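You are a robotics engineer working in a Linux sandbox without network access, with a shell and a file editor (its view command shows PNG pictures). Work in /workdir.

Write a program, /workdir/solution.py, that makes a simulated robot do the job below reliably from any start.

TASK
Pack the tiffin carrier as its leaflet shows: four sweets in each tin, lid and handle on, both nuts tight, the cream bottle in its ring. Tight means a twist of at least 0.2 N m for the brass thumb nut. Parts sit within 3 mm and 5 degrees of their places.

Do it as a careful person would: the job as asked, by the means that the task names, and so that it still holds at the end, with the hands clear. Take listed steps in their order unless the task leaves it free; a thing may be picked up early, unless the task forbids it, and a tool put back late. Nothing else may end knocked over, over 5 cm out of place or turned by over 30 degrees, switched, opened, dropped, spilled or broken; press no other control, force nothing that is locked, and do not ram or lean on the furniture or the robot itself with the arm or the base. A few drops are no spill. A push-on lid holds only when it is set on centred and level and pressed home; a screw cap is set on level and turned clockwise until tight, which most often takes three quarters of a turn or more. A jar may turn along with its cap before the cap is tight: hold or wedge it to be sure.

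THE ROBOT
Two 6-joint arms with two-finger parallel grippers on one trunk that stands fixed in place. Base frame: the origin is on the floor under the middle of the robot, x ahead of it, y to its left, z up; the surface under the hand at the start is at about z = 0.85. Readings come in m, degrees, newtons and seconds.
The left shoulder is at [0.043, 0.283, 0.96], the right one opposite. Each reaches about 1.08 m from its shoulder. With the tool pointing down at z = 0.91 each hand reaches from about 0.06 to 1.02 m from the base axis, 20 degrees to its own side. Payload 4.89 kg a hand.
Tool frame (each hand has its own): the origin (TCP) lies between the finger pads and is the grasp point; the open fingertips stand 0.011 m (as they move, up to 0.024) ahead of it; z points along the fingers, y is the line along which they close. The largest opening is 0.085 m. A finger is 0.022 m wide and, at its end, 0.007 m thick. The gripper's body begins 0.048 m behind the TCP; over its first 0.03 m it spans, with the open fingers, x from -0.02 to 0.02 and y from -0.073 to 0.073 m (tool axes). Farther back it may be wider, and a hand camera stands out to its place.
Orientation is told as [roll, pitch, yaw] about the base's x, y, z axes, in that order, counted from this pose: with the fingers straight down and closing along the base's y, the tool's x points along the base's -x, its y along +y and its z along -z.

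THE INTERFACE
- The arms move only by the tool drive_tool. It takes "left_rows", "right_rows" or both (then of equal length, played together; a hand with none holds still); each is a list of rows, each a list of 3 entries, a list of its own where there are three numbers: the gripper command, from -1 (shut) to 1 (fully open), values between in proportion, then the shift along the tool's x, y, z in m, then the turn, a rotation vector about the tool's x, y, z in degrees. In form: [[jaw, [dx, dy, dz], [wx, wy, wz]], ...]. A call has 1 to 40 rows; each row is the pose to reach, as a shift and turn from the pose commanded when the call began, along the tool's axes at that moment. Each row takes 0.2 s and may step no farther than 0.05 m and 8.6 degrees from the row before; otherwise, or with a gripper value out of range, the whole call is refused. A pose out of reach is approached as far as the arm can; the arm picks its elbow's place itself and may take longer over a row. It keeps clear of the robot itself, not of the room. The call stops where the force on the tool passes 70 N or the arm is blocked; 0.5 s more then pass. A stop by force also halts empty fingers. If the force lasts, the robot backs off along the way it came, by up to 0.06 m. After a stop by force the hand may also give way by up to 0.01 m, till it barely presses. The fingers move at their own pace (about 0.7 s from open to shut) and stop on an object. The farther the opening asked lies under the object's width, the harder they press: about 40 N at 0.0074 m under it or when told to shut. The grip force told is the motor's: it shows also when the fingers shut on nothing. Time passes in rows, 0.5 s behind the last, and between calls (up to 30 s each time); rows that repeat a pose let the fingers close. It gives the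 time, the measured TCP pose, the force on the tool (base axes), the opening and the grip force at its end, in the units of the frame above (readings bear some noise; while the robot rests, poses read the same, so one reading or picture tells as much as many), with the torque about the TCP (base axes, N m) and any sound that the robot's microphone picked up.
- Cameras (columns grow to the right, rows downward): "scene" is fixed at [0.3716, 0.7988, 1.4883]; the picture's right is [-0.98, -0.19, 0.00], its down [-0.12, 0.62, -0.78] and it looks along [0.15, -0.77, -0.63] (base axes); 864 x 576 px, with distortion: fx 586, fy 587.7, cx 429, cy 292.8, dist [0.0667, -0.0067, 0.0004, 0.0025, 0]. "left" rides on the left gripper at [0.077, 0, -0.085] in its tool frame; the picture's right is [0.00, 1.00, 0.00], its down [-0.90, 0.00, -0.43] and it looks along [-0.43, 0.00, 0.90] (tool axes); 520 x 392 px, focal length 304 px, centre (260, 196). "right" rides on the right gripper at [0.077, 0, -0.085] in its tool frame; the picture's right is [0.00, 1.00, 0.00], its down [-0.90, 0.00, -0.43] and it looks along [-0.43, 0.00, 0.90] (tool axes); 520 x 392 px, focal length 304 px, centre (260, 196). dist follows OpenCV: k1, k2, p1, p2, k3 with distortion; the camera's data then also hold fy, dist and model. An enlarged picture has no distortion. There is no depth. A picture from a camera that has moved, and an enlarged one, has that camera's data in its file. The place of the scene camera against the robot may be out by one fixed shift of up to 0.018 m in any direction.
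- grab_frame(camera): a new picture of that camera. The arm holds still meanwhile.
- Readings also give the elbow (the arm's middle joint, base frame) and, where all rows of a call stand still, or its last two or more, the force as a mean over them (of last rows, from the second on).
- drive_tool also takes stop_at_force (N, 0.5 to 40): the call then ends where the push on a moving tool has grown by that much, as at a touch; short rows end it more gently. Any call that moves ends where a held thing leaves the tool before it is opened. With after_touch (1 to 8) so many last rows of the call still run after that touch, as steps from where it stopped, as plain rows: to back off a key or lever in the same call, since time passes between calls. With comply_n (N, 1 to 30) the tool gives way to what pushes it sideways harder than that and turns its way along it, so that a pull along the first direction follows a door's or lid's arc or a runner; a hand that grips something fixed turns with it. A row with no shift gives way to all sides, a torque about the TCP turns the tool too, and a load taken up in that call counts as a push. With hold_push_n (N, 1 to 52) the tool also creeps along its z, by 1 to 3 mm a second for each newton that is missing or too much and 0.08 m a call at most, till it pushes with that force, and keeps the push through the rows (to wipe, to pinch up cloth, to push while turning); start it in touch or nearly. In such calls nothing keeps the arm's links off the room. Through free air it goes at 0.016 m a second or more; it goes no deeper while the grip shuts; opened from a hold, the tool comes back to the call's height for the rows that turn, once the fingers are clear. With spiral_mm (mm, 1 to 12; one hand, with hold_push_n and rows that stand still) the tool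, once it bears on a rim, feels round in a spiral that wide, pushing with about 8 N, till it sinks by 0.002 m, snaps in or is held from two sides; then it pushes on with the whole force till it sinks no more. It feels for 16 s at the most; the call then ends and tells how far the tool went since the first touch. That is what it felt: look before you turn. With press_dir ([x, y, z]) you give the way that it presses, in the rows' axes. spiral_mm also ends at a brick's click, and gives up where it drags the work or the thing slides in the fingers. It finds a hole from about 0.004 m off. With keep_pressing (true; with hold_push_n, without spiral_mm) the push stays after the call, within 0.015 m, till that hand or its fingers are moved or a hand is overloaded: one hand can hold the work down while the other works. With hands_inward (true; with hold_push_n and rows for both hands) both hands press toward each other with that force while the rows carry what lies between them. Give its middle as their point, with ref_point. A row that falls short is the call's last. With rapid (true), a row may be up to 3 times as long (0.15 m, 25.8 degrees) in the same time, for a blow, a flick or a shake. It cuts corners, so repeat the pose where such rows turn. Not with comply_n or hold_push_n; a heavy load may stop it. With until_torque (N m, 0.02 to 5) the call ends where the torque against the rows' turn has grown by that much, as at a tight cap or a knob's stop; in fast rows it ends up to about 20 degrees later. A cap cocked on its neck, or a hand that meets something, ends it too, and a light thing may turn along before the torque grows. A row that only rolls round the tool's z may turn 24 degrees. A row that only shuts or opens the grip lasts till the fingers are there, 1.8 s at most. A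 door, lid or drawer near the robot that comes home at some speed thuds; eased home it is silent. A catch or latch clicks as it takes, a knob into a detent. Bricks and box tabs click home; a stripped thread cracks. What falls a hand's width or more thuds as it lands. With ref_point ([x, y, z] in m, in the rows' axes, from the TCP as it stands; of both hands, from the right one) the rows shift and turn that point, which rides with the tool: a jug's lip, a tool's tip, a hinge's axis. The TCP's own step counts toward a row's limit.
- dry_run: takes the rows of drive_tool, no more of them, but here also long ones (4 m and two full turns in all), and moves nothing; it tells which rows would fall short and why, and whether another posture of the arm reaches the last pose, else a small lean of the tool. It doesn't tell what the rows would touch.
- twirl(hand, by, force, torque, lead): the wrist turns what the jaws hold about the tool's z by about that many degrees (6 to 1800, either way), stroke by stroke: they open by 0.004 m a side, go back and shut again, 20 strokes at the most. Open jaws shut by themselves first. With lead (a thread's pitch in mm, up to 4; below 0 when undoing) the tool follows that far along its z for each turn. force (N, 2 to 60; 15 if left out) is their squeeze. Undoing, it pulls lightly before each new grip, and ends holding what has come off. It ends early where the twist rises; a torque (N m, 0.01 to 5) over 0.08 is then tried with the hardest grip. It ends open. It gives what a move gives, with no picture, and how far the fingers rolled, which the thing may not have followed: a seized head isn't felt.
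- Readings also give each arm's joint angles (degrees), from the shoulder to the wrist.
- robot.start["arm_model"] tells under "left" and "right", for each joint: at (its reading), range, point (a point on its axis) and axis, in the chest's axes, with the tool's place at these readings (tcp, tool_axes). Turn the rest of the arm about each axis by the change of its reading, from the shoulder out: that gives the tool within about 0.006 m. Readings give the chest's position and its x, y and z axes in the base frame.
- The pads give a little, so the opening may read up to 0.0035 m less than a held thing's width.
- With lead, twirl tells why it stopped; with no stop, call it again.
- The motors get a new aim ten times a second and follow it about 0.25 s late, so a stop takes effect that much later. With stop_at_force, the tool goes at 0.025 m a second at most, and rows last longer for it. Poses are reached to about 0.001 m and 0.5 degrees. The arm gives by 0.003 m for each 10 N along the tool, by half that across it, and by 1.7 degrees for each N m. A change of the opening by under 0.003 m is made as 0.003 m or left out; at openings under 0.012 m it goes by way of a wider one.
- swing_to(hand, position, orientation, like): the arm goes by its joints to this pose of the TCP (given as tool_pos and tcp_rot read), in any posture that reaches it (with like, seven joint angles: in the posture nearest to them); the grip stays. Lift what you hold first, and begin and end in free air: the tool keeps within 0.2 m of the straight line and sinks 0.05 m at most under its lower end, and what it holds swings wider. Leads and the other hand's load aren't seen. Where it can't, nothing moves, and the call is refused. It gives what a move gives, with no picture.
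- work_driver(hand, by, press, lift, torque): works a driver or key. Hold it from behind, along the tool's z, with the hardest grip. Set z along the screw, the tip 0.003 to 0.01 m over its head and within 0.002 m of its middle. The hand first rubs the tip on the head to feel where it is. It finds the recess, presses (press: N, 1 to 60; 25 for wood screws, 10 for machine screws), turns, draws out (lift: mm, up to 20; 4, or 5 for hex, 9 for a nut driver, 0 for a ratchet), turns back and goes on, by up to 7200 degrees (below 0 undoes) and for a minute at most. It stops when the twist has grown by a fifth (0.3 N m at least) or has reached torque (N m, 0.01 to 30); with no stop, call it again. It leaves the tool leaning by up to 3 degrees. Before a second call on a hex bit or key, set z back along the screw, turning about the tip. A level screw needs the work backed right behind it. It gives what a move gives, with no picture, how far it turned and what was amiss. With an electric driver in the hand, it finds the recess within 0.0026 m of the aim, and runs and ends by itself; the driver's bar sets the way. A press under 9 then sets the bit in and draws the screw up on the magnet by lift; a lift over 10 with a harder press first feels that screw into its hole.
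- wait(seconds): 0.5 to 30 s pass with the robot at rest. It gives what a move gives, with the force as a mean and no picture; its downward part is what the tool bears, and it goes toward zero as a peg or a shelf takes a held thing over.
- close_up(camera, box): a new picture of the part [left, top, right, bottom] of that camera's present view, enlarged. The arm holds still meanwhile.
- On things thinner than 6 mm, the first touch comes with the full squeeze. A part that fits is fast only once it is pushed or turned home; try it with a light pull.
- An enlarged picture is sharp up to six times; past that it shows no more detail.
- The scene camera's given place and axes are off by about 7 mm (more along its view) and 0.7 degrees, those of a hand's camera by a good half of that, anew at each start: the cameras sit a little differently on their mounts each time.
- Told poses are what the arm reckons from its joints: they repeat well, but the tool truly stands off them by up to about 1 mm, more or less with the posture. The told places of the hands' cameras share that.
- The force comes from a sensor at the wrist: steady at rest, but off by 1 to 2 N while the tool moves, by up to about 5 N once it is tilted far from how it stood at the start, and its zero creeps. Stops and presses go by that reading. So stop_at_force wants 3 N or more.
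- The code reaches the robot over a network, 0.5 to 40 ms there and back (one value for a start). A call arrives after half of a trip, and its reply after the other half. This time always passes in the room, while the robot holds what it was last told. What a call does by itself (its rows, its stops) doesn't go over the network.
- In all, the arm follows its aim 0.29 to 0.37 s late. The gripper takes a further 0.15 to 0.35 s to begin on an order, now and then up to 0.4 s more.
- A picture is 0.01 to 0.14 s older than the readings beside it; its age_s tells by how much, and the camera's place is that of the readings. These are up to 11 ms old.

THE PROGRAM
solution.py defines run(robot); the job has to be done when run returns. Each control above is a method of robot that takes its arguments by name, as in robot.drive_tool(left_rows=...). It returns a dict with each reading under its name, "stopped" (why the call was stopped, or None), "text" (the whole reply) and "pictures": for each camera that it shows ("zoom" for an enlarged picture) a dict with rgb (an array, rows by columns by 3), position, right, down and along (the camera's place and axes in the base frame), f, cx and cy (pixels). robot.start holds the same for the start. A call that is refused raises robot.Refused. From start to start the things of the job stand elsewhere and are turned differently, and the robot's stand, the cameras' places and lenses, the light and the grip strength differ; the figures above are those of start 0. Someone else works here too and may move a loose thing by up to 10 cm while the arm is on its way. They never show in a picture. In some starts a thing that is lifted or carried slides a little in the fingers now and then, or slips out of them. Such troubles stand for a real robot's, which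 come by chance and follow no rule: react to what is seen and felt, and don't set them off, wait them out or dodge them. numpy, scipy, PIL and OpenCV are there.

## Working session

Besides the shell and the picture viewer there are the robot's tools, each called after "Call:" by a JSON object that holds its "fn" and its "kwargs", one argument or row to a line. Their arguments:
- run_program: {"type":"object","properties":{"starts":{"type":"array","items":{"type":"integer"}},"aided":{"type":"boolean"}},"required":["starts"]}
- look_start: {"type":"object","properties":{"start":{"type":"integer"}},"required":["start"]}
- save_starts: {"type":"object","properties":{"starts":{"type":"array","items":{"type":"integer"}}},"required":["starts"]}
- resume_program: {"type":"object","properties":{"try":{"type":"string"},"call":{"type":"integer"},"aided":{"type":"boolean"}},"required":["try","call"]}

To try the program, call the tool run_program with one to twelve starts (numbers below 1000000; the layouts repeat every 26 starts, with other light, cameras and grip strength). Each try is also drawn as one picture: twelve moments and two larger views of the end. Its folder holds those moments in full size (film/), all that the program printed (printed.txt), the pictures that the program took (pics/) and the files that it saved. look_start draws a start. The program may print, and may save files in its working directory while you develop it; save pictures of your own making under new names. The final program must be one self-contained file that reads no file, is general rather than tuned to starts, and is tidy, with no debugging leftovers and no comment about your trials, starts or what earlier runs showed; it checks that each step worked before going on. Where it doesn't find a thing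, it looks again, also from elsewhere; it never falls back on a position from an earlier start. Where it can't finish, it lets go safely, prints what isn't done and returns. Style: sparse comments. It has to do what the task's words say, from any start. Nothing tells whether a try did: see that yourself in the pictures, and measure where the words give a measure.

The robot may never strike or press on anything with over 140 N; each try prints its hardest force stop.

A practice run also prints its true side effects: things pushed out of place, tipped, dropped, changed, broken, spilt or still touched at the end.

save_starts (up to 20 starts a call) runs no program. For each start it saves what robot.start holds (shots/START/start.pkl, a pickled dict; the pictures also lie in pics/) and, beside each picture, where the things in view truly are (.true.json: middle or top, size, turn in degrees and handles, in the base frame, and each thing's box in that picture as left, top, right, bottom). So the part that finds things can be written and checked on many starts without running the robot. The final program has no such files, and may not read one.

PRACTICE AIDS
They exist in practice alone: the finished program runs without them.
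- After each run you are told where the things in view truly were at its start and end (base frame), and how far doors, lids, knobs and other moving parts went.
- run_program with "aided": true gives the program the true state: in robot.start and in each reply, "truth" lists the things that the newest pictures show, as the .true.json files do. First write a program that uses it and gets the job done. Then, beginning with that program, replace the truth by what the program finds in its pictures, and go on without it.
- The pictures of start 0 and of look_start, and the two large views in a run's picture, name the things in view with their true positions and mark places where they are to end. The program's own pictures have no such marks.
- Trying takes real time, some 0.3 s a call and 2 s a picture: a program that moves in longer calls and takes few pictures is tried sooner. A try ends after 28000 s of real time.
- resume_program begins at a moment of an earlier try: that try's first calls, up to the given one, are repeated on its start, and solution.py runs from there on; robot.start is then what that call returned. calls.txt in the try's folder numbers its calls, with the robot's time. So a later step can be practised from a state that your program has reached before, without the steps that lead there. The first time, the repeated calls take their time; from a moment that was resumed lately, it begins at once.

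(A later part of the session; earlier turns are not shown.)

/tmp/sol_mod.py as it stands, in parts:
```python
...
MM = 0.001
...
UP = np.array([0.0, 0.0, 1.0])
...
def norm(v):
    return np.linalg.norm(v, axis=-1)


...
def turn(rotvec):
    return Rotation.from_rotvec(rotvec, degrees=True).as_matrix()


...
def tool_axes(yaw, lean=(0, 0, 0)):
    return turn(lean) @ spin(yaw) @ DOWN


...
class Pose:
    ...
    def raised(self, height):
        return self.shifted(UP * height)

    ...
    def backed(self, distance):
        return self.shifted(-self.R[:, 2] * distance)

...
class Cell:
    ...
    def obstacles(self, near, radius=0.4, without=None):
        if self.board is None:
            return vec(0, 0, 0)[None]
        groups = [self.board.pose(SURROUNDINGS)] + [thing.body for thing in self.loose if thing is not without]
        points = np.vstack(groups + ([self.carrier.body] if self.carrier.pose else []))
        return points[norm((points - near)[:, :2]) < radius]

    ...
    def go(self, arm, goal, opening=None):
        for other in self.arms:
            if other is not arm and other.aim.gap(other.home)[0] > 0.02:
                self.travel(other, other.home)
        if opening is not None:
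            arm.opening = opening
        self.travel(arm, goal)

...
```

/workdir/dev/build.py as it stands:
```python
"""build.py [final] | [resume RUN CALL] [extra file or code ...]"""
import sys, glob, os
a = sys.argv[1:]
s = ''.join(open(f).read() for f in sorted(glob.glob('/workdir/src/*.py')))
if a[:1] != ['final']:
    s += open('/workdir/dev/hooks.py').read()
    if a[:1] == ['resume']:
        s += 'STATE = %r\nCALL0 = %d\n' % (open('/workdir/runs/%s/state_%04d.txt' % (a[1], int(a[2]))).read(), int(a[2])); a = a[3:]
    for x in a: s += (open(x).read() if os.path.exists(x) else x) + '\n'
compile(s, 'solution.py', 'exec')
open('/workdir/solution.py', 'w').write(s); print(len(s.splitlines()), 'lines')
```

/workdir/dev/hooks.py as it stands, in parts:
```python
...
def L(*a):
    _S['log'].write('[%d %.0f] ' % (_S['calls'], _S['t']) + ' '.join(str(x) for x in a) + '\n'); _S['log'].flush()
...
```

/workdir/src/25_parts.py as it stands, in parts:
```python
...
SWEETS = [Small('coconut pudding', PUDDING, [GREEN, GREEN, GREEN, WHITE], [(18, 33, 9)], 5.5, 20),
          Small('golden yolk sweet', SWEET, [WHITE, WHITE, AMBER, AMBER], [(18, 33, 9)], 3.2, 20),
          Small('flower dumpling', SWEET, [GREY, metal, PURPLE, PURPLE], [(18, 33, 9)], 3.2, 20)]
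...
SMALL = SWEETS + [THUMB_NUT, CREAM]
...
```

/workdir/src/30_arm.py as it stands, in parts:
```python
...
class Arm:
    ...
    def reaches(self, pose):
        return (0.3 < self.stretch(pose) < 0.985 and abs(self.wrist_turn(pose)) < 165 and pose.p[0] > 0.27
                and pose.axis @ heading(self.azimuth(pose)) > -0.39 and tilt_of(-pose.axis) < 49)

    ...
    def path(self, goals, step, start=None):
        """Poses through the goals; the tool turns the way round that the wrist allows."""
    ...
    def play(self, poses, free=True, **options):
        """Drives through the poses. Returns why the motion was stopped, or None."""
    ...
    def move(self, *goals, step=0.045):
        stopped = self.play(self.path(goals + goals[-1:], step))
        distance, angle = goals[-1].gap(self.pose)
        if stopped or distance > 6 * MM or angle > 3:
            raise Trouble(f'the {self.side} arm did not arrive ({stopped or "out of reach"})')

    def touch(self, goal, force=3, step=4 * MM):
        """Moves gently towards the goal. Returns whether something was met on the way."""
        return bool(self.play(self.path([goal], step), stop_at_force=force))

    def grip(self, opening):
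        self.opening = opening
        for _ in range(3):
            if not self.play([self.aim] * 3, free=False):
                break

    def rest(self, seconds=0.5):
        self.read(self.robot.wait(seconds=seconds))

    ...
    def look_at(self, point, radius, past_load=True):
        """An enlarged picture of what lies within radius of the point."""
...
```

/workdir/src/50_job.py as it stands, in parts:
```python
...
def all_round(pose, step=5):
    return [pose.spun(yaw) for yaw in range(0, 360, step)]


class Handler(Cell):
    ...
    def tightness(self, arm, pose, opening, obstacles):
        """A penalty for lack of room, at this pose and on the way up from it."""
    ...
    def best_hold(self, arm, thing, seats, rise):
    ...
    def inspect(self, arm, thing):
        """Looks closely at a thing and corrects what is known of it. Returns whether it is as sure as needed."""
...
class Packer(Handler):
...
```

View /workdir/pics/m1.png

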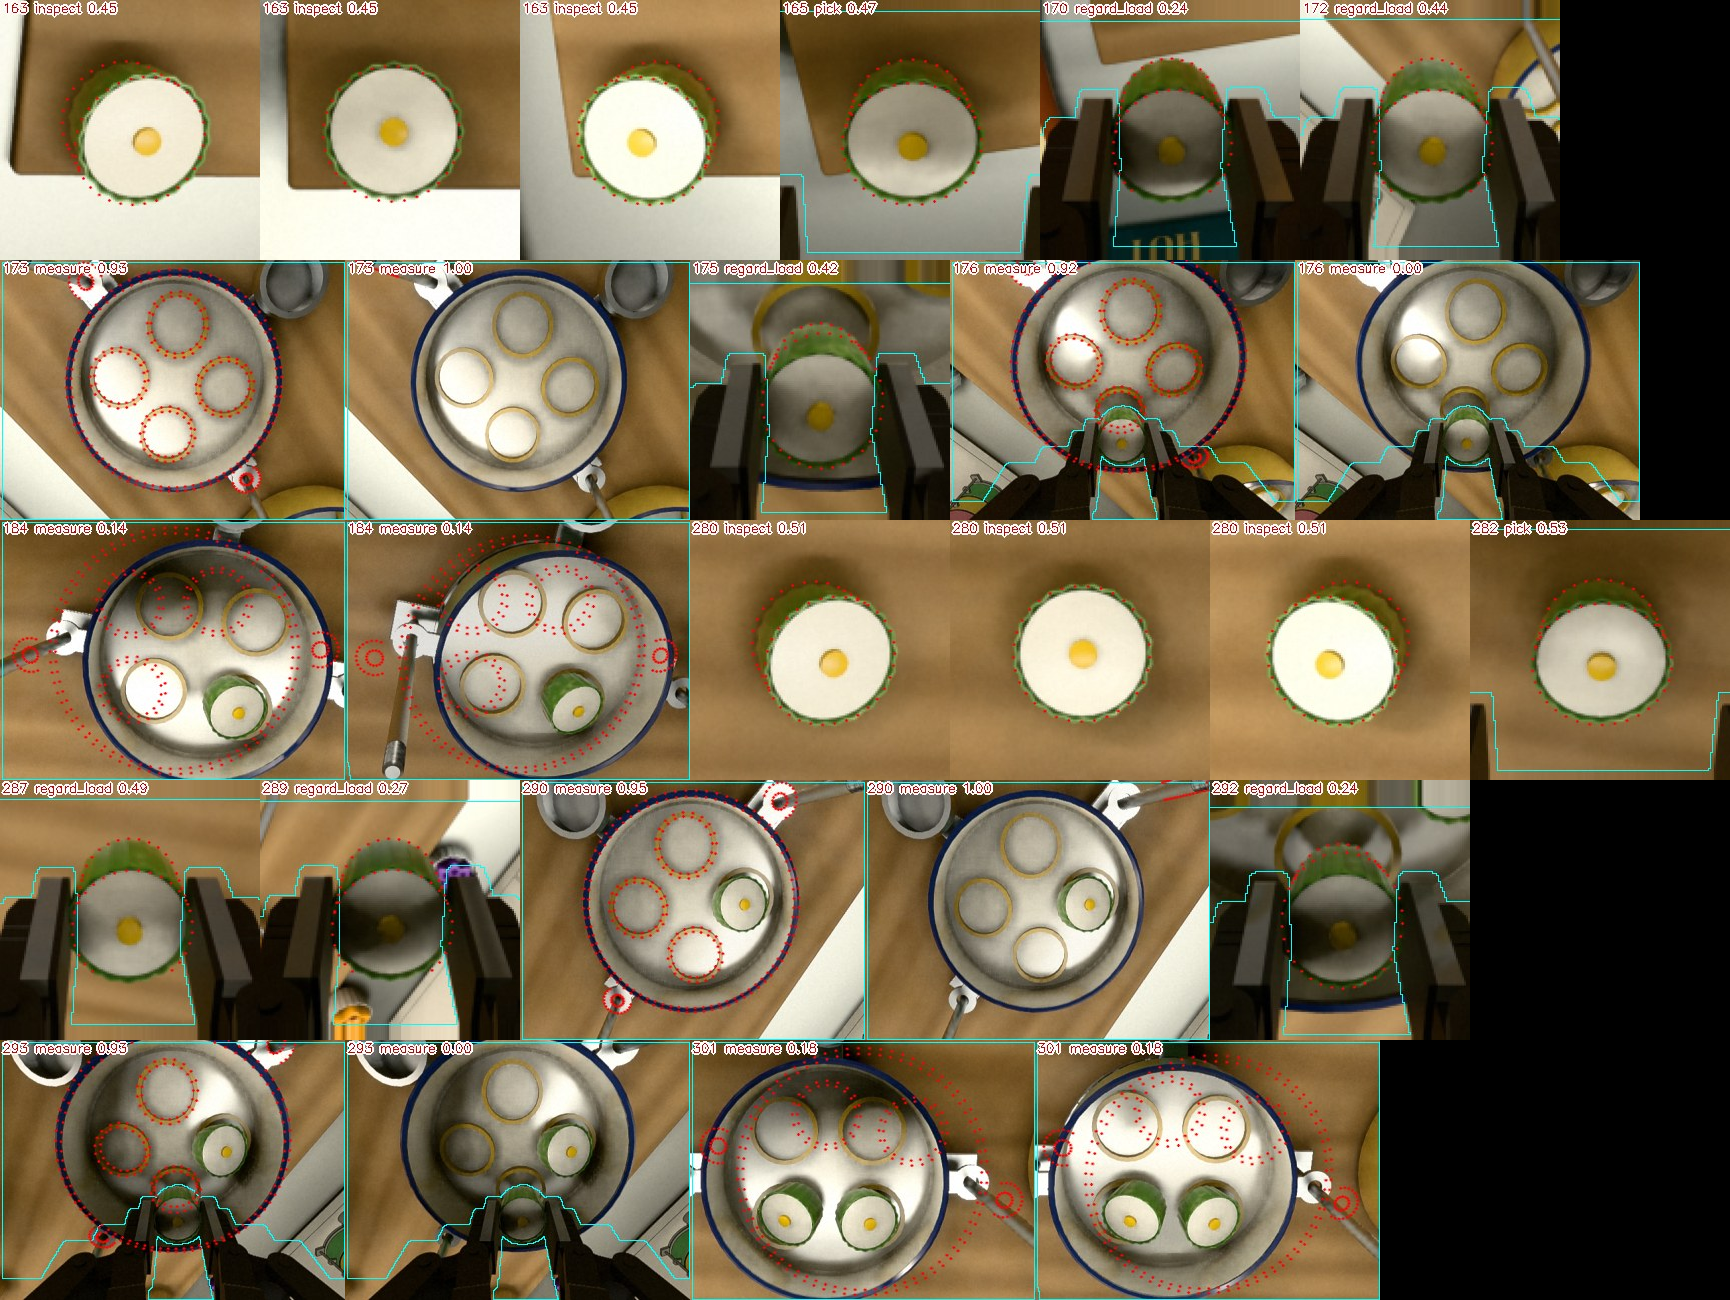

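```bash
cd /workdir; cat > dev/exp_close.py <<'E'
def EXPERIMENT(robot):
    p = Packer(robot); out = []
    r = robot.dry_run(right_rows=[[1, [0.3, 0, 0], [0, 0, 0]]]); L({k: v for k, v in r.items() if k != 'pictures'})
    r = robot.dry_run(right_rows=[[1, [0.0, 0, 0.1], [0, 0, 0]]]); L({k: v for k, v in r.items() if k != 'pictures'})
    for kind in SMALL:
        arm = p.arms[1 if kind.soft else 0]
        thing = min([t for t in p.loose if t.kind is kind and t.score > 0.35 and t.pose.tilt < 5], key=lambda t: norm(t.pose.p - [0.6, -0.2, 0.87]))
        p.inspect(arm, thing); views = []
        ob = p.obstacles(thing.middle, without=thing)
        for yaw in (-110, -55, 0, 55, 110):
            for lean in (0, -22):
                R = tool_axes(yaw) @ turn([0, lean, 0])
                pose = Pose(thing.middle + UP * (kind.shape.height / 2 + 0.012), R).backed(0.04)
                if arm.reaches(pose) and p.tightness(arm, pose, 0.085, ob) < 8:
                    p.go(arm, pose, 0.085); views.append(arm.look_at(thing.middle, kind.radius + 0.01))
        out.append((kind.name, thing.pose.p, [dict(rgb=v.rgb, p=v.camera.p, R=v.camera.R, f=v.focal, c=v.centre, clear=v.clear) for v in views]))
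        L(kind.name, len(views))
        if kind is SWEETS[2]:
            hold = p.best_hold(arm, thing, all_round(thing.pose), 0.03)[1]
            p.go(arm, hold.pose.backed(0.04), hold.open); arm.touch(hold.pose)
            for w in (31, 30, 29, 28): arm.grip(w * MM); arm.grip(0.037)
            arm.move(hold.pose.backed(0.05))
    _pk.dump(out, open('close.pkl', 'wb'))
E
python3 dev/build.py resume 018_start26 123 dev/exp_close.py
```

```text
1654 lines
```

Call:
{"fn": "resume_program", "kwargs": {
  "try": "018_start26",
  "call": 123
}}

```text
start 26: the program ran to its end; ended at 332 s after 147 calls; force stops 0; side effects: pinto chor0 broken; picture: runs/019_start26/film.png
truly, at the start (base frame, m): tiffin frame middle [0.641, -0.02, 0.945], turned -90.0 degrees; green tiffin tin middle [0.745, 0.326, 0.882], turned -3.0 degrees; coconut pudding middle [0.753, -0.393, 0.868], turned 162.0 degrees; coconut pudding middle [0.627, -0.43, 0.864], turned 136.0 degrees; coconut pudding middle [0.558, -0.153, 0.868], turned 10.0 degrees; coconut pudding middle [0.433, -0.014, 0.865], turned -98.0 degrees; yellow tiffin tin middle [0.67, 0.155, 0.882], turned 0.0 degrees; golden yolk sweet middle [0.681, -0.363, 0.871], turned 90.0 degrees; golden yolk sweet middle [0.656, -0.291, 0.871], turned -108.0 degrees; golden yolk sweet middle [0.784, -0.245, 0.867], turned -84.0 degrees; golden yolk sweet middle [0.686, -0.214, 0.871], turned 31.0 degrees; pink tiffin tin middle [0.495, -0.359, 0.882], turned 90.0 degrees; flower dumpling middle [0.578, -0.233, 0.871], turned -159.0 degrees; flower dumpling middle [0.728, -0.278, 0.871], turned 89.0 degrees; flower dumpling middle [0.788, -0.104, 0.863], turned -104.0 degrees; flower dumpling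 middle [0.745, -0.165, 0.871], turned 141.0 degrees
truly, at the end (base frame, m): tiffin frame middle [0.641, -0.02, 0.945], turned -90.0 degrees; green tiffin tin middle [0.745, 0.326, 0.882], turned -3.0 degrees; coconut pudding middle [0.753, -0.393, 0.868], turned 162.0 degrees; coconut pudding middle [0.627, -0.43, 0.864], turned 136.0 degrees; coconut pudding middle [0.558, -0.153, 0.868], turned 10.0 degrees; coconut pudding middle [0.433, -0.014, 0.865], turned -98.0 degrees; yellow tiffin tin middle [0.67, 0.155, 0.882], turned 0.0 degrees; golden yolk sweet middle [0.681, -0.363, 0.871], turned 90.0 degrees; golden yolk sweet middle [0.656, -0.291, 0.871], turned -108.0 degrees; golden yolk sweet middle [0.784, -0.245, 0.867], turned -84.0 degrees; golden yolk sweet middle [0.686, -0.214, 0.871], turned 31.0 degrees; pink tiffin tin middle [0.495, -0.359, 0.882], turned 90.0 degrees; flower dumpling middle [0.578, -0.233, 0.871], turned -159.0 degrees; flower dumpling middle [0.728, -0.278, 0.871], turned 89.0 degrees; flower dumpling middle [0.788, -0.104, 0.863], turned -104.0 degrees; flower dumpling middle [0.745, -0.165, 0.871], turned 141.0 degrees
```

```bash
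cd /workdir/runs/019*; cut -c1-700 log.txt; grep regard_load ../018_start26/log.txt | grep -v fit | head -3
```

```text
[124 0] {'stopped': None, 'text': "right hand would fall short: row 1 (row 1: the arm would meet the robot's body; short by 0.128 m and 0.0 degrees; no clear posture reaches the last pose from here; it does with the tool turned by [21.0, 21.0, 0.0] degrees about the base axes)", 'right hand would fall short': "row 1 (row 1: the arm would meet the robot's body; short by 0.128 m and 0.0 degrees; no clear posture reaches the last pose from here; it does with the tool turned by [21.0, 21.0, 0.0] degrees about the base axes)"}
[125 0] {'stopped': None, 'text': 'every row is in reach', 'every row is in reach': ''}
[132 73]  identify inspect coconut pudding (558.0 -153.7 868.1 t0.1 y0.0) score 0.50 
[152 114] coconut pudding 10
[158 122]  identify inspect golden yolk sweet (686.2 -214.0 870.7 t0.0 y-0.0) score 0.47 
[178 163] golden yolk sweet 10
[184 172]  identify inspect flower dumpling (577.6 -233.3 870.4 t0.0 y0.0) score 0.60 
[204 213] flower dumpling 10
[206 222] touch right False left [-0.2 -0.1 -0.2] F [-0.1  0.6  0.2] T [-0.08 -0.02  0.01] cpu 0.0
[207 223] grip right asked 31.0 width 31.2 squeeze 0.7 cpu 0.0
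[208 225] grip right asked 37.0 width 37.2 squeeze 0.1 cpu 0.0
[209 226] grip right asked 30.0 width 30.8 squeeze 1.0 cpu 0.0
[210 228] grip right asked 37.0 width 37.2 squeeze 0.0 cpu 0.0
[211 230] drive_tool stopped: stopped in row 3 (right hand): the held thing left the tool; the commanded pose is now the measured one | 
[212 232] grip right asked 29.0 width 29.7 squeeze 0.4 cpu 0.0
[213 233] grip right asked 37.0 width 37.6 squeeze 0.1 cpu 0.0
[214 235] drive_tool stopped: stopped in row 3 (right hand): the held thing left the tool; the commanded pose is now the measured one | 
[215 236] grip right asked 28.0 width 28.4 squeeze 0.1 cpu 0.0
[216 238] grip right asked 37.0 width 37.6 squeeze 0.1 cpu 0.0
[224 248]  identify inspect thumb nut (533.7 180.4 867.8 t0.1 y0.0) score 0.60 
[244 289] thumb nut 10
[250 297]  identify inspect cream bottle (615.5 262.3 895.6 t0.0 y0.0) score 0.65 
[270 332] cream bottle 10
[270 332] END
[142 115] regard_load green tin (-0.5 60.6 52.1 t179.6 y-179.2) w 4.0 sq 28.7 cpu 0.0
[144 119] regard_load green tin (0.4 61.0 52.2 t179.5 y-179.2) w 4.0 sq 29.3 cpu 0.0
[170 160]  guess regard_load coconut pudding (753.5 -393.7 928.0 t0.8 y0.1) moved [-0.2 -0.3 -0.2] score 0.24 err [ 0.5 -0.7 -0. ] tilt 0
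```

```bash
cd /workdir; cat > dev/exp_g3.py <<'E'
def EXPERIMENT(robot):
    p = Packer(robot); arm = p.arms[1]; ims = []
    def shot(text):
        im = cv2.resize(robot.close_up(camera='right', box=[160, 200, 360, 350])['pictures']['zoom']['rgb'], (300, 226), interpolation=cv2.INTER_AREA)
        cv2.putText(im, text, (2, 14), 0, 0.5, (255, 0, 0), 1); ims.append(im)
    spots = [(0.578, -0.233), (0.728, -0.278), (0.788, -0.104), (0.745, -0.165)]
    for spot, asks in zip(spots, ((36, 32), (36, 31), (36, 30), (30,))):
        thing = min(p.loose, key=lambda t: norm(t.pose.p[:2] - spot))
        p.inspect(arm, thing)
        hold = p.best_hold(arm, thing, all_round(thing.pose), 0.03)[1]
        p.go(arm, hold.pose.backed(0.04), hold.open); arm.touch(hold.pose); shot(str(asks))
        for w in asks: arm.grip(w * MM)
        shot('grip')
        arm.rest(3); L('rest', arm.width, arm.squeeze)
        L(arm.play(arm.path([hold.pose.raised(0.03)] * 2, 0.02)), arm.width, arm.squeeze)
        arm.rest(8); L('rest', arm.width, arm.squeeze); shot('lifted')
        L(arm.play(arm.path([hold.pose] * 2, 0.02)), arm.width, arm.squeeze)
        arm.grip(0.044); arm.rest(2); shot('released')
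        arm.move(hold.pose.backed(0.04))
    cv2.imwrite('g.png', np.vstack([np.hstack(ims[i:i + 4]) for i in range(0, 16, 4)])[..., ::-1])
E
python3 dev/build.py resume 018_start26 123 dev/exp_g3.py
```

```text
1651 lines
```

Call:
{"fn": "resume_program", "kwargs": {
  "try": "018_start26",
  "call": 123
}}

```text
start 26: the program ran to its end; ended at 204 s after 84 calls; force stops 0; side effects: none; picture: runs/020_start26/film.png
truly, at the start (base frame, m): tiffin frame middle [0.641, -0.02, 0.945], turned -90.0 degrees; green tiffin tin middle [0.745, 0.326, 0.882], turned -3.0 degrees; coconut pudding middle [0.753, -0.393, 0.868], turned 162.0 degrees; coconut pudding middle [0.627, -0.43, 0.864], turned 136.0 degrees; coconut pudding middle [0.558, -0.153, 0.868], turned 10.0 degrees; coconut pudding middle [0.433, -0.014, 0.865], turned -98.0 degrees; yellow tiffin tin middle [0.67, 0.155, 0.882], turned 0.0 degrees; golden yolk sweet middle [0.681, -0.363, 0.871], turned 90.0 degrees; golden yolk sweet middle [0.656, -0.291, 0.871], turned -108.0 degrees; golden yolk sweet middle [0.784, -0.245, 0.867], turned -84.0 degrees; golden yolk sweet middle [0.686, -0.214, 0.871], turned 31.0 degrees; pink tiffin tin middle [0.495, -0.359, 0.882], turned 90.0 degrees; flower dumpling middle [0.578, -0.233, 0.871], turned -159.0 degrees; flower dumpling middle [0.728, -0.278, 0.871], turned 89.0 degrees; flower dumpling middle [0.788, -0.104, 0.863], turned -104.0 degrees; flower dumpling middle [0.745, -0.165, 0.871], turned 141.0 degrees
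truly, at the end (base frame, m): tiffin frame middle [0.641, -0.02, 0.945], turned -90.0 degrees; green tiffin tin middle [0.745, 0.326, 0.882], turned -3.0 degrees; coconut pudding middle [0.753, -0.393, 0.868], turned 162.0 degrees; coconut pudding middle [0.627, -0.43, 0.864], turned 136.0 degrees; coconut pudding middle [0.558, -0.153, 0.868], turned 10.0 degrees; coconut pudding middle [0.433, -0.014, 0.865], turned -98.0 degrees; yellow tiffin tin middle [0.67, 0.155, 0.882], turned 0.0 degrees; golden yolk sweet middle [0.681, -0.363, 0.871], turned 90.0 degrees; golden yolk sweet middle [0.656, -0.291, 0.871], turned -108.0 degrees; golden yolk sweet middle [0.784, -0.245, 0.867], turned -84.0 degrees; golden yolk sweet middle [0.686, -0.214, 0.871], turned 31.0 degrees; pink tiffin tin middle [0.495, -0.359, 0.882], turned 90.0 degrees; flower dumpling middle [0.578, -0.233, 0.871], turned -159.0 degrees; flower dumpling middle [0.729, -0.279, 0.871], turned 88.0 degrees; flower dumpling middle [0.788, -0.105, 0.863], turned -104.0 degrees; flower dumpling middle [0.745, -0.165, 0.871], turned 141.0 degrees
```

```bash
cd /workdir/runs/020*; cut -c1-140 log.txt; cp g.png ../../pics/m1.png
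```

```text
[130 72]  identify inspect flower dumpling (577.7 -233.1 871.0 t0.1 y0.0) score 0.58 
[132 79] touch right False left [ 0.2 -0.1 -0.4] F [0.1 0.4 0.2] T [-0.07  0.02  0.02] cpu 0.0
[134 80] grip right asked 36.0 width 36.1 squeeze 0.1 cpu 0.0
[135 82] grip right asked 32.0 width 32.3 squeeze 0.3 cpu 0.0
[137 86] rest 0.0323 0.2
[138 87] None 0.0323 0.2
[139 95] rest 0.0323 0.1
[141 97] None 0.0323 0.3
[142 98] grip right asked 44.0 width 44.0 squeeze 0.1 cpu 0.0
[151 108]  identify inspect flower dumpling (727.7 -278.4 871.1 t0.1 y0.0) score 0.62 
[153 113] touch right False left [-0.   0.3 -0.2] F [-0.1  0.4  0.7] T [-0.06 -0.01  0.01] cpu 0.0
[155 115] grip right asked 36.0 width 36.1 squeeze 0.0 cpu 0.0
[156 117] grip right asked 31.0 width 31.7 squeeze 0.6 cpu 0.0
[158 120] rest 0.0317 0.2
[159 121] None 0.0317 0.8
[160 130] rest 0.0317 0.5
[162 131] None 0.0317 0.3
[163 133] grip right asked 44.0 width 44.4 squeeze 0.1 cpu 0.0
[172 142]  identify inspect flower dumpling (787.5 -104.4 862.7 t0.1 y0.0) score 0.40 
[174 148] touch right False left [ 0.1 -0.5 -0.2] F [-0.3  0.3  0.1] T [-0.04 -0.04  0.02] cpu 0.0
[176 149] grip right asked 36.0 width 35.6 squeeze 0.1 cpu 0.0
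[177 151] grip right asked 30.0 width 29.9 squeeze 0.3 cpu 0.0
[179 154] rest 0.0299 0.9
[180 156] None 0.0299 1.2
[181 164] rest 0.0299 0.8
[183 166] None 0.0299 0.6
[184 167] grip right asked 44.0 width 44.0 squeeze 0.0 cpu 0.0
[193 176]  identify inspect flower dumpling (744.8 -165.3 870.9 t0.0 y0.0) score 0.58 
[195 182] touch right False left [ 0.1  0.4 -0.3] F [0.1 0.6 0. ] T [-0.1   0.02  0.01] cpu 0.0
[197 184] grip right asked 30.0 width 30.8 squeeze 0.4 cpu 0.0
[199 188] rest 0.0308 1.3
[200 189] None 0.0308 1.2
[201 197] rest 0.0308 0.3
[203 199] None 0.0308 0.7
[204 200] grip right asked 44.0 width 44.4 squeeze 0.1 cpu 0.0
[207 204] END
```

View /workdir/pics/m1.png

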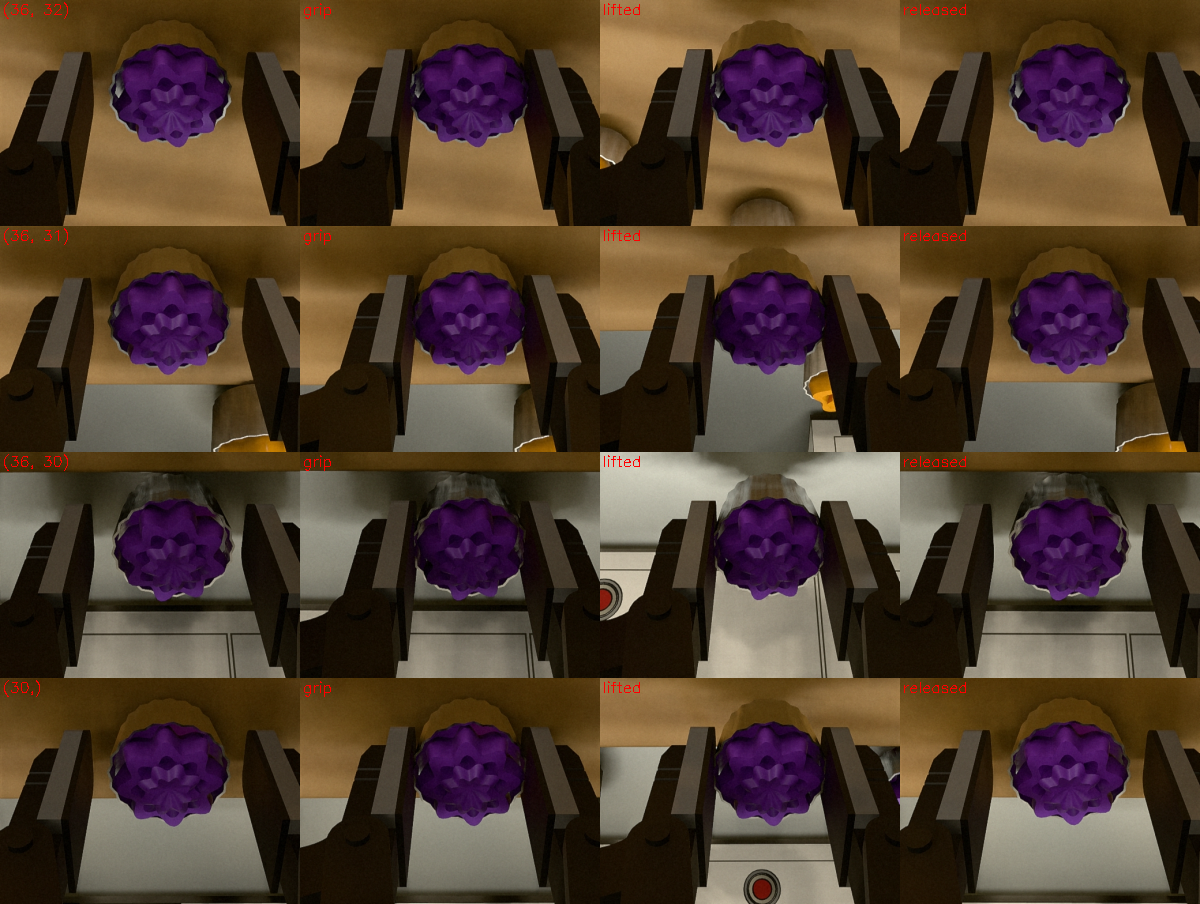

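```bash
cd /workdir; ls; ls runs | tail -30; wc -l src/*.py
```

```text
dev
pics
runs
shots
solution.py
src
start0
009_start27
009_start28
009_start29
009_start30
009_start31
009_start32
009_start33
009_start34
010_start0
011_start26
011_start27
012_start26
013_start27
013_start28
013_start29
013_start30
013_start35
013_start36
013_start37
013_start42
013_start45
013_start46
014_start26
015_start26
016_start26
017_start26
018_start26
018_start28
019_start26
020_start26
  139 src/00_head.py
  181 src/10_shapes.py
  295 src/20_vision.py
  167 src/25_parts.py
  190 src/30_arm.py
  229 src/40_cell.py
  289 src/50_job.py
 1490 total
```

```bash
cd /workdir; cat src/00_head.py src/10_shapes.py
```

```text
"""Packs the tiffin carrier: tins, sweets, lid, handle, nuts and bottle, guided by the hand cameras."""
import copy
import itertools

import cv2
import numpy as np
from scipy.linalg import block_diag
from scipy.ndimage import gaussian_filter1d, maximum_filter
from scipy.spatial import cKDTree
from scipy.spatial.transform import Rotation

MM = 0.001
TABLE = 0.850
BOARD = 0.858
UP = np.array([0.0, 0.0, 1.0])
LEVEL = np.array([1.0, 1.0, 0.0])
DOWN = np.diag([-1.0, 1.0, -1.0])
PICTURE = np.array([520, 392])
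CAMERA_AT = np.array([0.077, 0.0, -0.085])
CAMERA_AXES = np.array([[0, -0.90317, -0.42928], [1, 0, 0], [0, -0.42928, 0.90317]])


class Trouble(Exception):
    """A step did not work."""


# ---------------------------------------------------------------- geometry

def vec(*values):
    return np.array(values, float)


def norm(v):
    return np.linalg.norm(v, axis=-1)


def unit(v):
    return v / (norm(v)[..., None] + 1e-12)


def turn(rotvec):
    return Rotation.from_rotvec(rotvec, degrees=True).as_matrix()


def turn_vector(R):
    return Rotation.from_matrix(R).as_rotvec(degrees=True)


def turn_onto(a, b):
    return turn(unit(np.cross(a, b)) * np.degrees(np.arccos(np.clip(a @ b, -1, 1))))


def spin(yaw):
    return turn([0, 0, yaw])


def heading(yaw):
    return vec(np.cos(np.radians(yaw)), np.sin(np.radians(yaw)), 0)


def bearing(v):
    return np.degrees(np.arctan2(v[1], v[0]))


def wrap(angle, period=360):
    return (angle + period / 2) % period - period / 2


def tilt_of(axis):
    return np.degrees(np.arccos(np.clip(axis[2], -1, 1)))


def lean_of(axis):
    """The rotation vector that tips the vertical onto this axis."""
    return unit(np.cross(UP, axis) + [1e-9, 0, 0]) * tilt_of(axis)


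def tool_axes(yaw, lean=(0, 0, 0)):
    return turn(lean) @ spin(yaw) @ DOWN


def yaw_and_lean(R):
    lean = lean_of(-R[:, 2])
    return bearing(-(turn(-lean) @ R)[:, 0]), lean


class Pose:
    def __init__(self, p, R=np.eye(3)):
        self.p, self.R = np.array(p, float), np.array(R, float)

    def __matmul__(self, other):
        return Pose(self.p + self.R @ other.p, self.R @ other.R)

    def __call__(self, points):
        return points @ self.R.T + self.p

    def local(self, points):
        return (points - self.p) @ self.R

    def inverse(self):
        return Pose(-self.p @ self.R, self.R.T)

    def shifted(self, shift):
        return Pose(self.p + shift, self.R)

    def raised(self, height):
        return self.shifted(UP * height)

    def at_height(self, z):
        return self.raised(z - self.p[2])

    def backed(self, distance):
        return self.shifted(-self.R[:, 2] * distance)

    def spun(self, yaw):
        return Pose(self.p, self.R @ spin(yaw))

    def gap(self, other):
        return norm(other.p - self.p), norm(turn_vector(self.R.T @ other.R))

    @property
    def axis(self):
        return self.R[:, 2]

    @property
    def tilt(self):
        return tilt_of(self.axis)

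    @property
    def yaw(self):
        return bearing(self.R[:, 0])


MOUNT = Pose(CAMERA_AT, CAMERA_AXES)


def correction(six):
    return Pose(six[:3], Rotation.from_rotvec(six[3:]).as_matrix())


# ---------------------------------------------------------------- shapes (millimetres, from each thing's own base)

EDGE_CUES = ('any', 'blue', 'gold', 'steel', 'dark')


def curve(points, tangent, normal, cue, foot=0, radius=0):
    table = np.zeros((len(points), 12))
    table[:, :3], table[:, 3:6], table[:, 6:9] = points * MM, tangent, normal
    table[:, 9:] = EDGE_CUES.index(cue), foot * MM, radius * MM
    return table


def circle(centre, radius, count, cue='any', side=1, foot=0, span=(0, 360)):
    """A level edge; its cue colour lies inside (side 1) or outside (side -1). A wall reaches foot below it."""
    angle = np.radians(span[0] + (np.arange(count) + 0.5) / count * (span[1] - span[0]))
    radial = np.column_stack([np.cos(angle), np.sin(angle), 0 * angle])
    return curve(vec(*centre) + radius * radial, np.cross(UP, radial), side * radial, cue, foot)


def line(a, b, count, normal, cue='any', radius=0):
    a, b = vec(*a), vec(*b)
    return curve(a + (np.arange(count)[:, None] + 0.5) / count * (b - a), unit(b - a), normal, cue, radius=radius)


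def bar(a, b, count, radius, cue='any'):
    return np.vstack([line(a, b, count, (0, 0, 0), cue, side * radius) for side in (1, -1)])


def both_ends(*curves):
    half = np.vstack(curves)
    other = half.copy()
    other[:, [0, 1, 3, 4, 6, 7]] *= -1
    return np.vstack([half, other])


class Outline:
    """The edges of a large part. hides tells which points the part itself covers."""

    def __init__(self, *curves, hides=None):
        self.table, self.hides = np.vstack(curves), hides

    def edges(self, eye):
        points, tangent, normal = self.table[:, :3], self.table[:, 3:6], self.table[:, 6:9]
        cue, foot, radius = self.table[:, 9:].T
        across = unit(np.cross(tangent, eye - points))
        wall_shows = ((eye - points) * normal).sum(1) > 0
        points = points + radius[:, None] * across - (foot * wall_shows)[:, None] * UP
        normal = normal + np.sign(radius)[:, None] * across
        shown = np.ones(len(points), bool) if self.hides is None else ~self.hides(points, eye)
        return points, tangent, normal, cue.astype(int), shown


def crossing(points, eye, z):
    return points + (eye - points) * ((z - points[:, 2]) / (eye[2] - points[:, 2]))[:, None]


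def tin_hides(points, eye):
    at_rim = norm(crossing(points, eye, 48 * MM)[:, :2])
    return (points[:, 2] < 40 * MM) & np.where(points[:, 2] < 20 * MM, at_rim > 57 * MM, at_rim < 64 * MM)


def handle_hides(points, eye):
    at_grip = crossing(points, eye, 50 * MM)
    return (points[:, 2] < 30 * MM) & (abs(at_grip[:, 0]) < 36 * MM) & (abs(at_grip[:, 1]) < 11 * MM)


def lugs(z, radius=9.0):
    return both_ends(circle((75, 0, z), 4, 16), circle((75, 0, z), radius, 16, span=(-120, 120)))


def tin_outline(slots):
    rings = [circle((x, y, 13.8), r, 20, 'gold', side, 5) for x, y in slots for r, side in ((18.8, 1), (16.6, -1))]
    return Outline(TIN_RIM, lugs(38.2), *rings, hides=tin_hides)


def rods_outline(low):
    return Outline(both_ends(bar((75, 0, max(low, 120)), (75, 0, 173), 16, 3), circle((75, 0, 174.5), 2.6, 12)))


ROD, ROD_TOP = 75 * MM, 175 * MM
SLOTS = [(x, y) for y in (-24.5, 24.5) for x in (24.5, -24.5)]
TIN_RIM = np.vstack([circle((0, 0, 46.7), 62.3, 72, 'blue'), circle((0, 0, 46.8), 59.5, 72, 'blue', -1)])
TIN = tin_outline(SLOTS)
LID = Outline(circle((0, 0, 7.8), 62.4, 60, 'blue'), circle((0, 0, 9.7), 59.1, 48, 'dark', -1),
              circle((0, 0, 19.8), 24.9, 28, 'dark'), circle((0, 0, 19.8), 22.5, 28, 'dark', -1), lugs(9.5))
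HANDLE = Outline(lugs(16.2, 9.6), both_ends(line((-68, 8.9, 15.7), (68, 8.9, 15.7), 14, (0, 1, 0))),
                 bar((-29, 0, 51), (29, 0, 51), 8, 7.9), hides=handle_hides)
BOTTLE_RING = np.vstack([circle((0, 92.3, 25.7), 20.2, 24), circle((0, 92.3, 25.7), 16.3, 24)])
FRAME = Outline(both_ends(circle((0, 0, 6), 63, 30, span=(12, 168)), line((63, 11.5, 6), (86, 11.5, 6), 6, (0, 1, 0)),
                          line((63, -11.5, 6), (86, -11.5, 6), 6, (0, -1, 0)), line((86.5, -10, 6), (86.5, 10, 6), 6, (1, 0, 0))),
                BOTTLE_RING)
BOARD_HALF = vec(165, 400) * MM
BOARD_EDGE = Outline(both_ends(line((165, -400, 0), (165, 400, 0), 80, (1, 0, 0), 'gold'),
                               line((-165, 400, 0), (165, 400, 0), 40, (0, 1, 0), 'gold')))


class Lathe:
    """A small round part, given by its profile (radius, height) from the bottom up. Its origin is its middle.

    Of the profile's corners, rims show wherever they are seen and brows only in outline, as do the faces in walls."""

    def __init__(self, profile, rims, brows, walls):
        self.profile = np.array(profile) * MM
        self.height, self.radius = self.profile[-1, 1], self.profile[:, 0].max()
        self.profile[:, 1] -= self.height / 2
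        self.rims, self.brows, self.walls, self.strain = rims, brows, walls, np.eye(3)
        self.slope = unit(np.diff(self.profile, axis=0))
        spread = [self.face(k, np.arange(16) * np.pi / 8, np.tile([0.35, 0.7], 8)) for k in range(len(self.slope))]
        points, normal = np.array(spread).transpose(1, 0, 2, 3)
        self.samples = points, normal, norm(points[..., :2]) * norm(np.diff(self.profile, axis=0))[:, None] / MM ** 2

    def face(self, k, angle, share):
        """Points on face k, with their outward normals."""
        r, z = (self.profile[k] + np.outer(share + 0 * angle, self.profile[k + 1] - self.profile[k])).T
        radial = np.column_stack([np.cos(angle), np.sin(angle), 0 * angle])
        return r[:, None] * radial + z[:, None] * UP, self.slope[k, 1] * radial - self.slope[k, 0] * UP

    def edges(self, eye):
        parts = []
        for k in self.rims + self.brows:
            angle = np.linspace(0, 2 * np.pi, int(self.profile[k, 0] / MM * 2), endpoint=False)
            (points, upper), (_, lower) = self.face(k, angle, 0), self.face(k - 1, angle, 1)
            above, below = (((eye - points) * normal).sum(1) > 0 for normal in (upper, lower))
            parts.append((points, unit(np.cross(UP, points)), above | below if k in self.rims else above ^ below))
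        for k in self.walls:
            (r, z), (dr, dz) = self.profile[k], self.slope[k]
            graze = (dz * r + dr * (eye[2] - z)) / (dz * norm(eye[:2]) + 1e-9)
            count = int(norm(self.profile[k + 1] - self.profile[k]) / MM / 3 * min(norm(unit(eye)[:2]) + 0.2, 1)) + 1
            angle = np.radians(bearing(eye)) + np.arccos(np.clip(graze, -1, 1)) * np.repeat([1, -1], count)
            points = self.face(k, angle, np.tile((np.arange(count) + 0.5) / count, 2))[0]
            parts.append((points, dr * unit(points * LEVEL) + dz * UP, np.full(2 * count, abs(graze) < 0.85)))
        points, tangent, shown = map(np.concatenate, zip(*parts))
        points, tangent = points @ self.strain, tangent @ self.strain
        return points, tangent, unit(np.cross(tangent, eye - points)), np.zeros(len(points), int), shown

    def skin(self, eye):
        """Points on each face, with the area that each stands for as seen from eye."""
        points, normal, area = self.samples
        return points @ self.strain, np.maximum((unit(eye - points) * normal).sum(-1), 0) * area

    def depth(self, axis):
        """How far the part reaches below its middle when its axis stands so."""
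        return np.max(self.profile[:, 0] * norm(axis[:2]) - self.profile[:, 1] * axis[2])


SWEET = Lathe([(0, 0), (15, 0), (16.5, 18), (11, 24.5), (0, 26)], rims=[1, 2], brows=[], walls=[1, 2])
PUDDING = Lathe([(0, 0), (15, 0), (16.5, 18), (15, 20), (0, 20)], rims=[1, 2], brows=[], walls=[1])
NUT = Lathe([(0, 0), (8, 0), (13.4, 5), (13.4, 14.4), (7.5, 18), (0, 19)], rims=[1, 2, 3], brows=[4], walls=[2, 3])
BOTTLE = Lathe([(0, 0), (15, 0), (15, 50), (10.25, 61), (10.25, 72), (0, 72)], rims=[1, 4], brows=[], walls=[1, 3])

ROUND = Outline(circle((0, 0, 15), 14, 24), circle((0, 0, 17), 16.5, 24))


def spaced(low, high, step=5):
    return np.linspace(low, high, int(abs(high - low) / step) + 2)


def turned(profile, x=0, y=0):
    """Points on the surface that a profile (radius, height) sweeps about an upright axis."""
    rings = [a + share * (b - a) for a, b in zip(np.array(profile[:-1]), np.array(profile[1:]))
             for share in np.linspace(0, 1, int(norm(b - a) / 5) + 2)]
    return MM * np.array([(x + r * np.cos(a), y + r * np.sin(a), z) for r, z in rings
                          for a in np.linspace(0, 2 * np.pi, int(1.5 * r) + 4, endpoint=False)])


def block(*ranges, step=5):
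    return MM * np.array(list(itertools.product(*(spaced(*span, step) for span in ranges))))


def lug_solids(low, high):
    return [turned([(9.5, low), (9.5, high), (4, high)], x) for x in (75, -75)]


TIN_SOLIDS = [np.vstack([turned([(62.4, 0), (62.4, 48), (59.5, 48), (59.5, 14)])]
                        + [turned([(18.8, 13.8), (16.6, 13.8)], x, y) for x, y in SLOTS])] + lug_solids(35, 38.2)
LID_SOLIDS = [turned([(62.4, 0), (62.4, 9.7), (25, 9.7)]), turned([(25, 9.7), (25, 19.8), (0, 19.8)])] + lug_solids(6, 9.5)
HANDLE_SOLIDS = [block((-68, 68), (-9, 9), (12, 16)), block((-33, 33), (-8, 8), (43, 58)),
                 block((31, 33), (-7, 7), (16, 43)), block((-33, -31), (-7, 7), (16, 43))] + lug_solids(0, 16.2)
FRAME_SOLIDS = [turned([(63, 0), (63, 6)]), turned([(20.2, 0), (20.2, 25.7), (16.3, 25.7)], 0, 92.3),
                turned([(3, 6), (3, 175)], 75), turned([(3, 6), (3, 175)], -75)]
```

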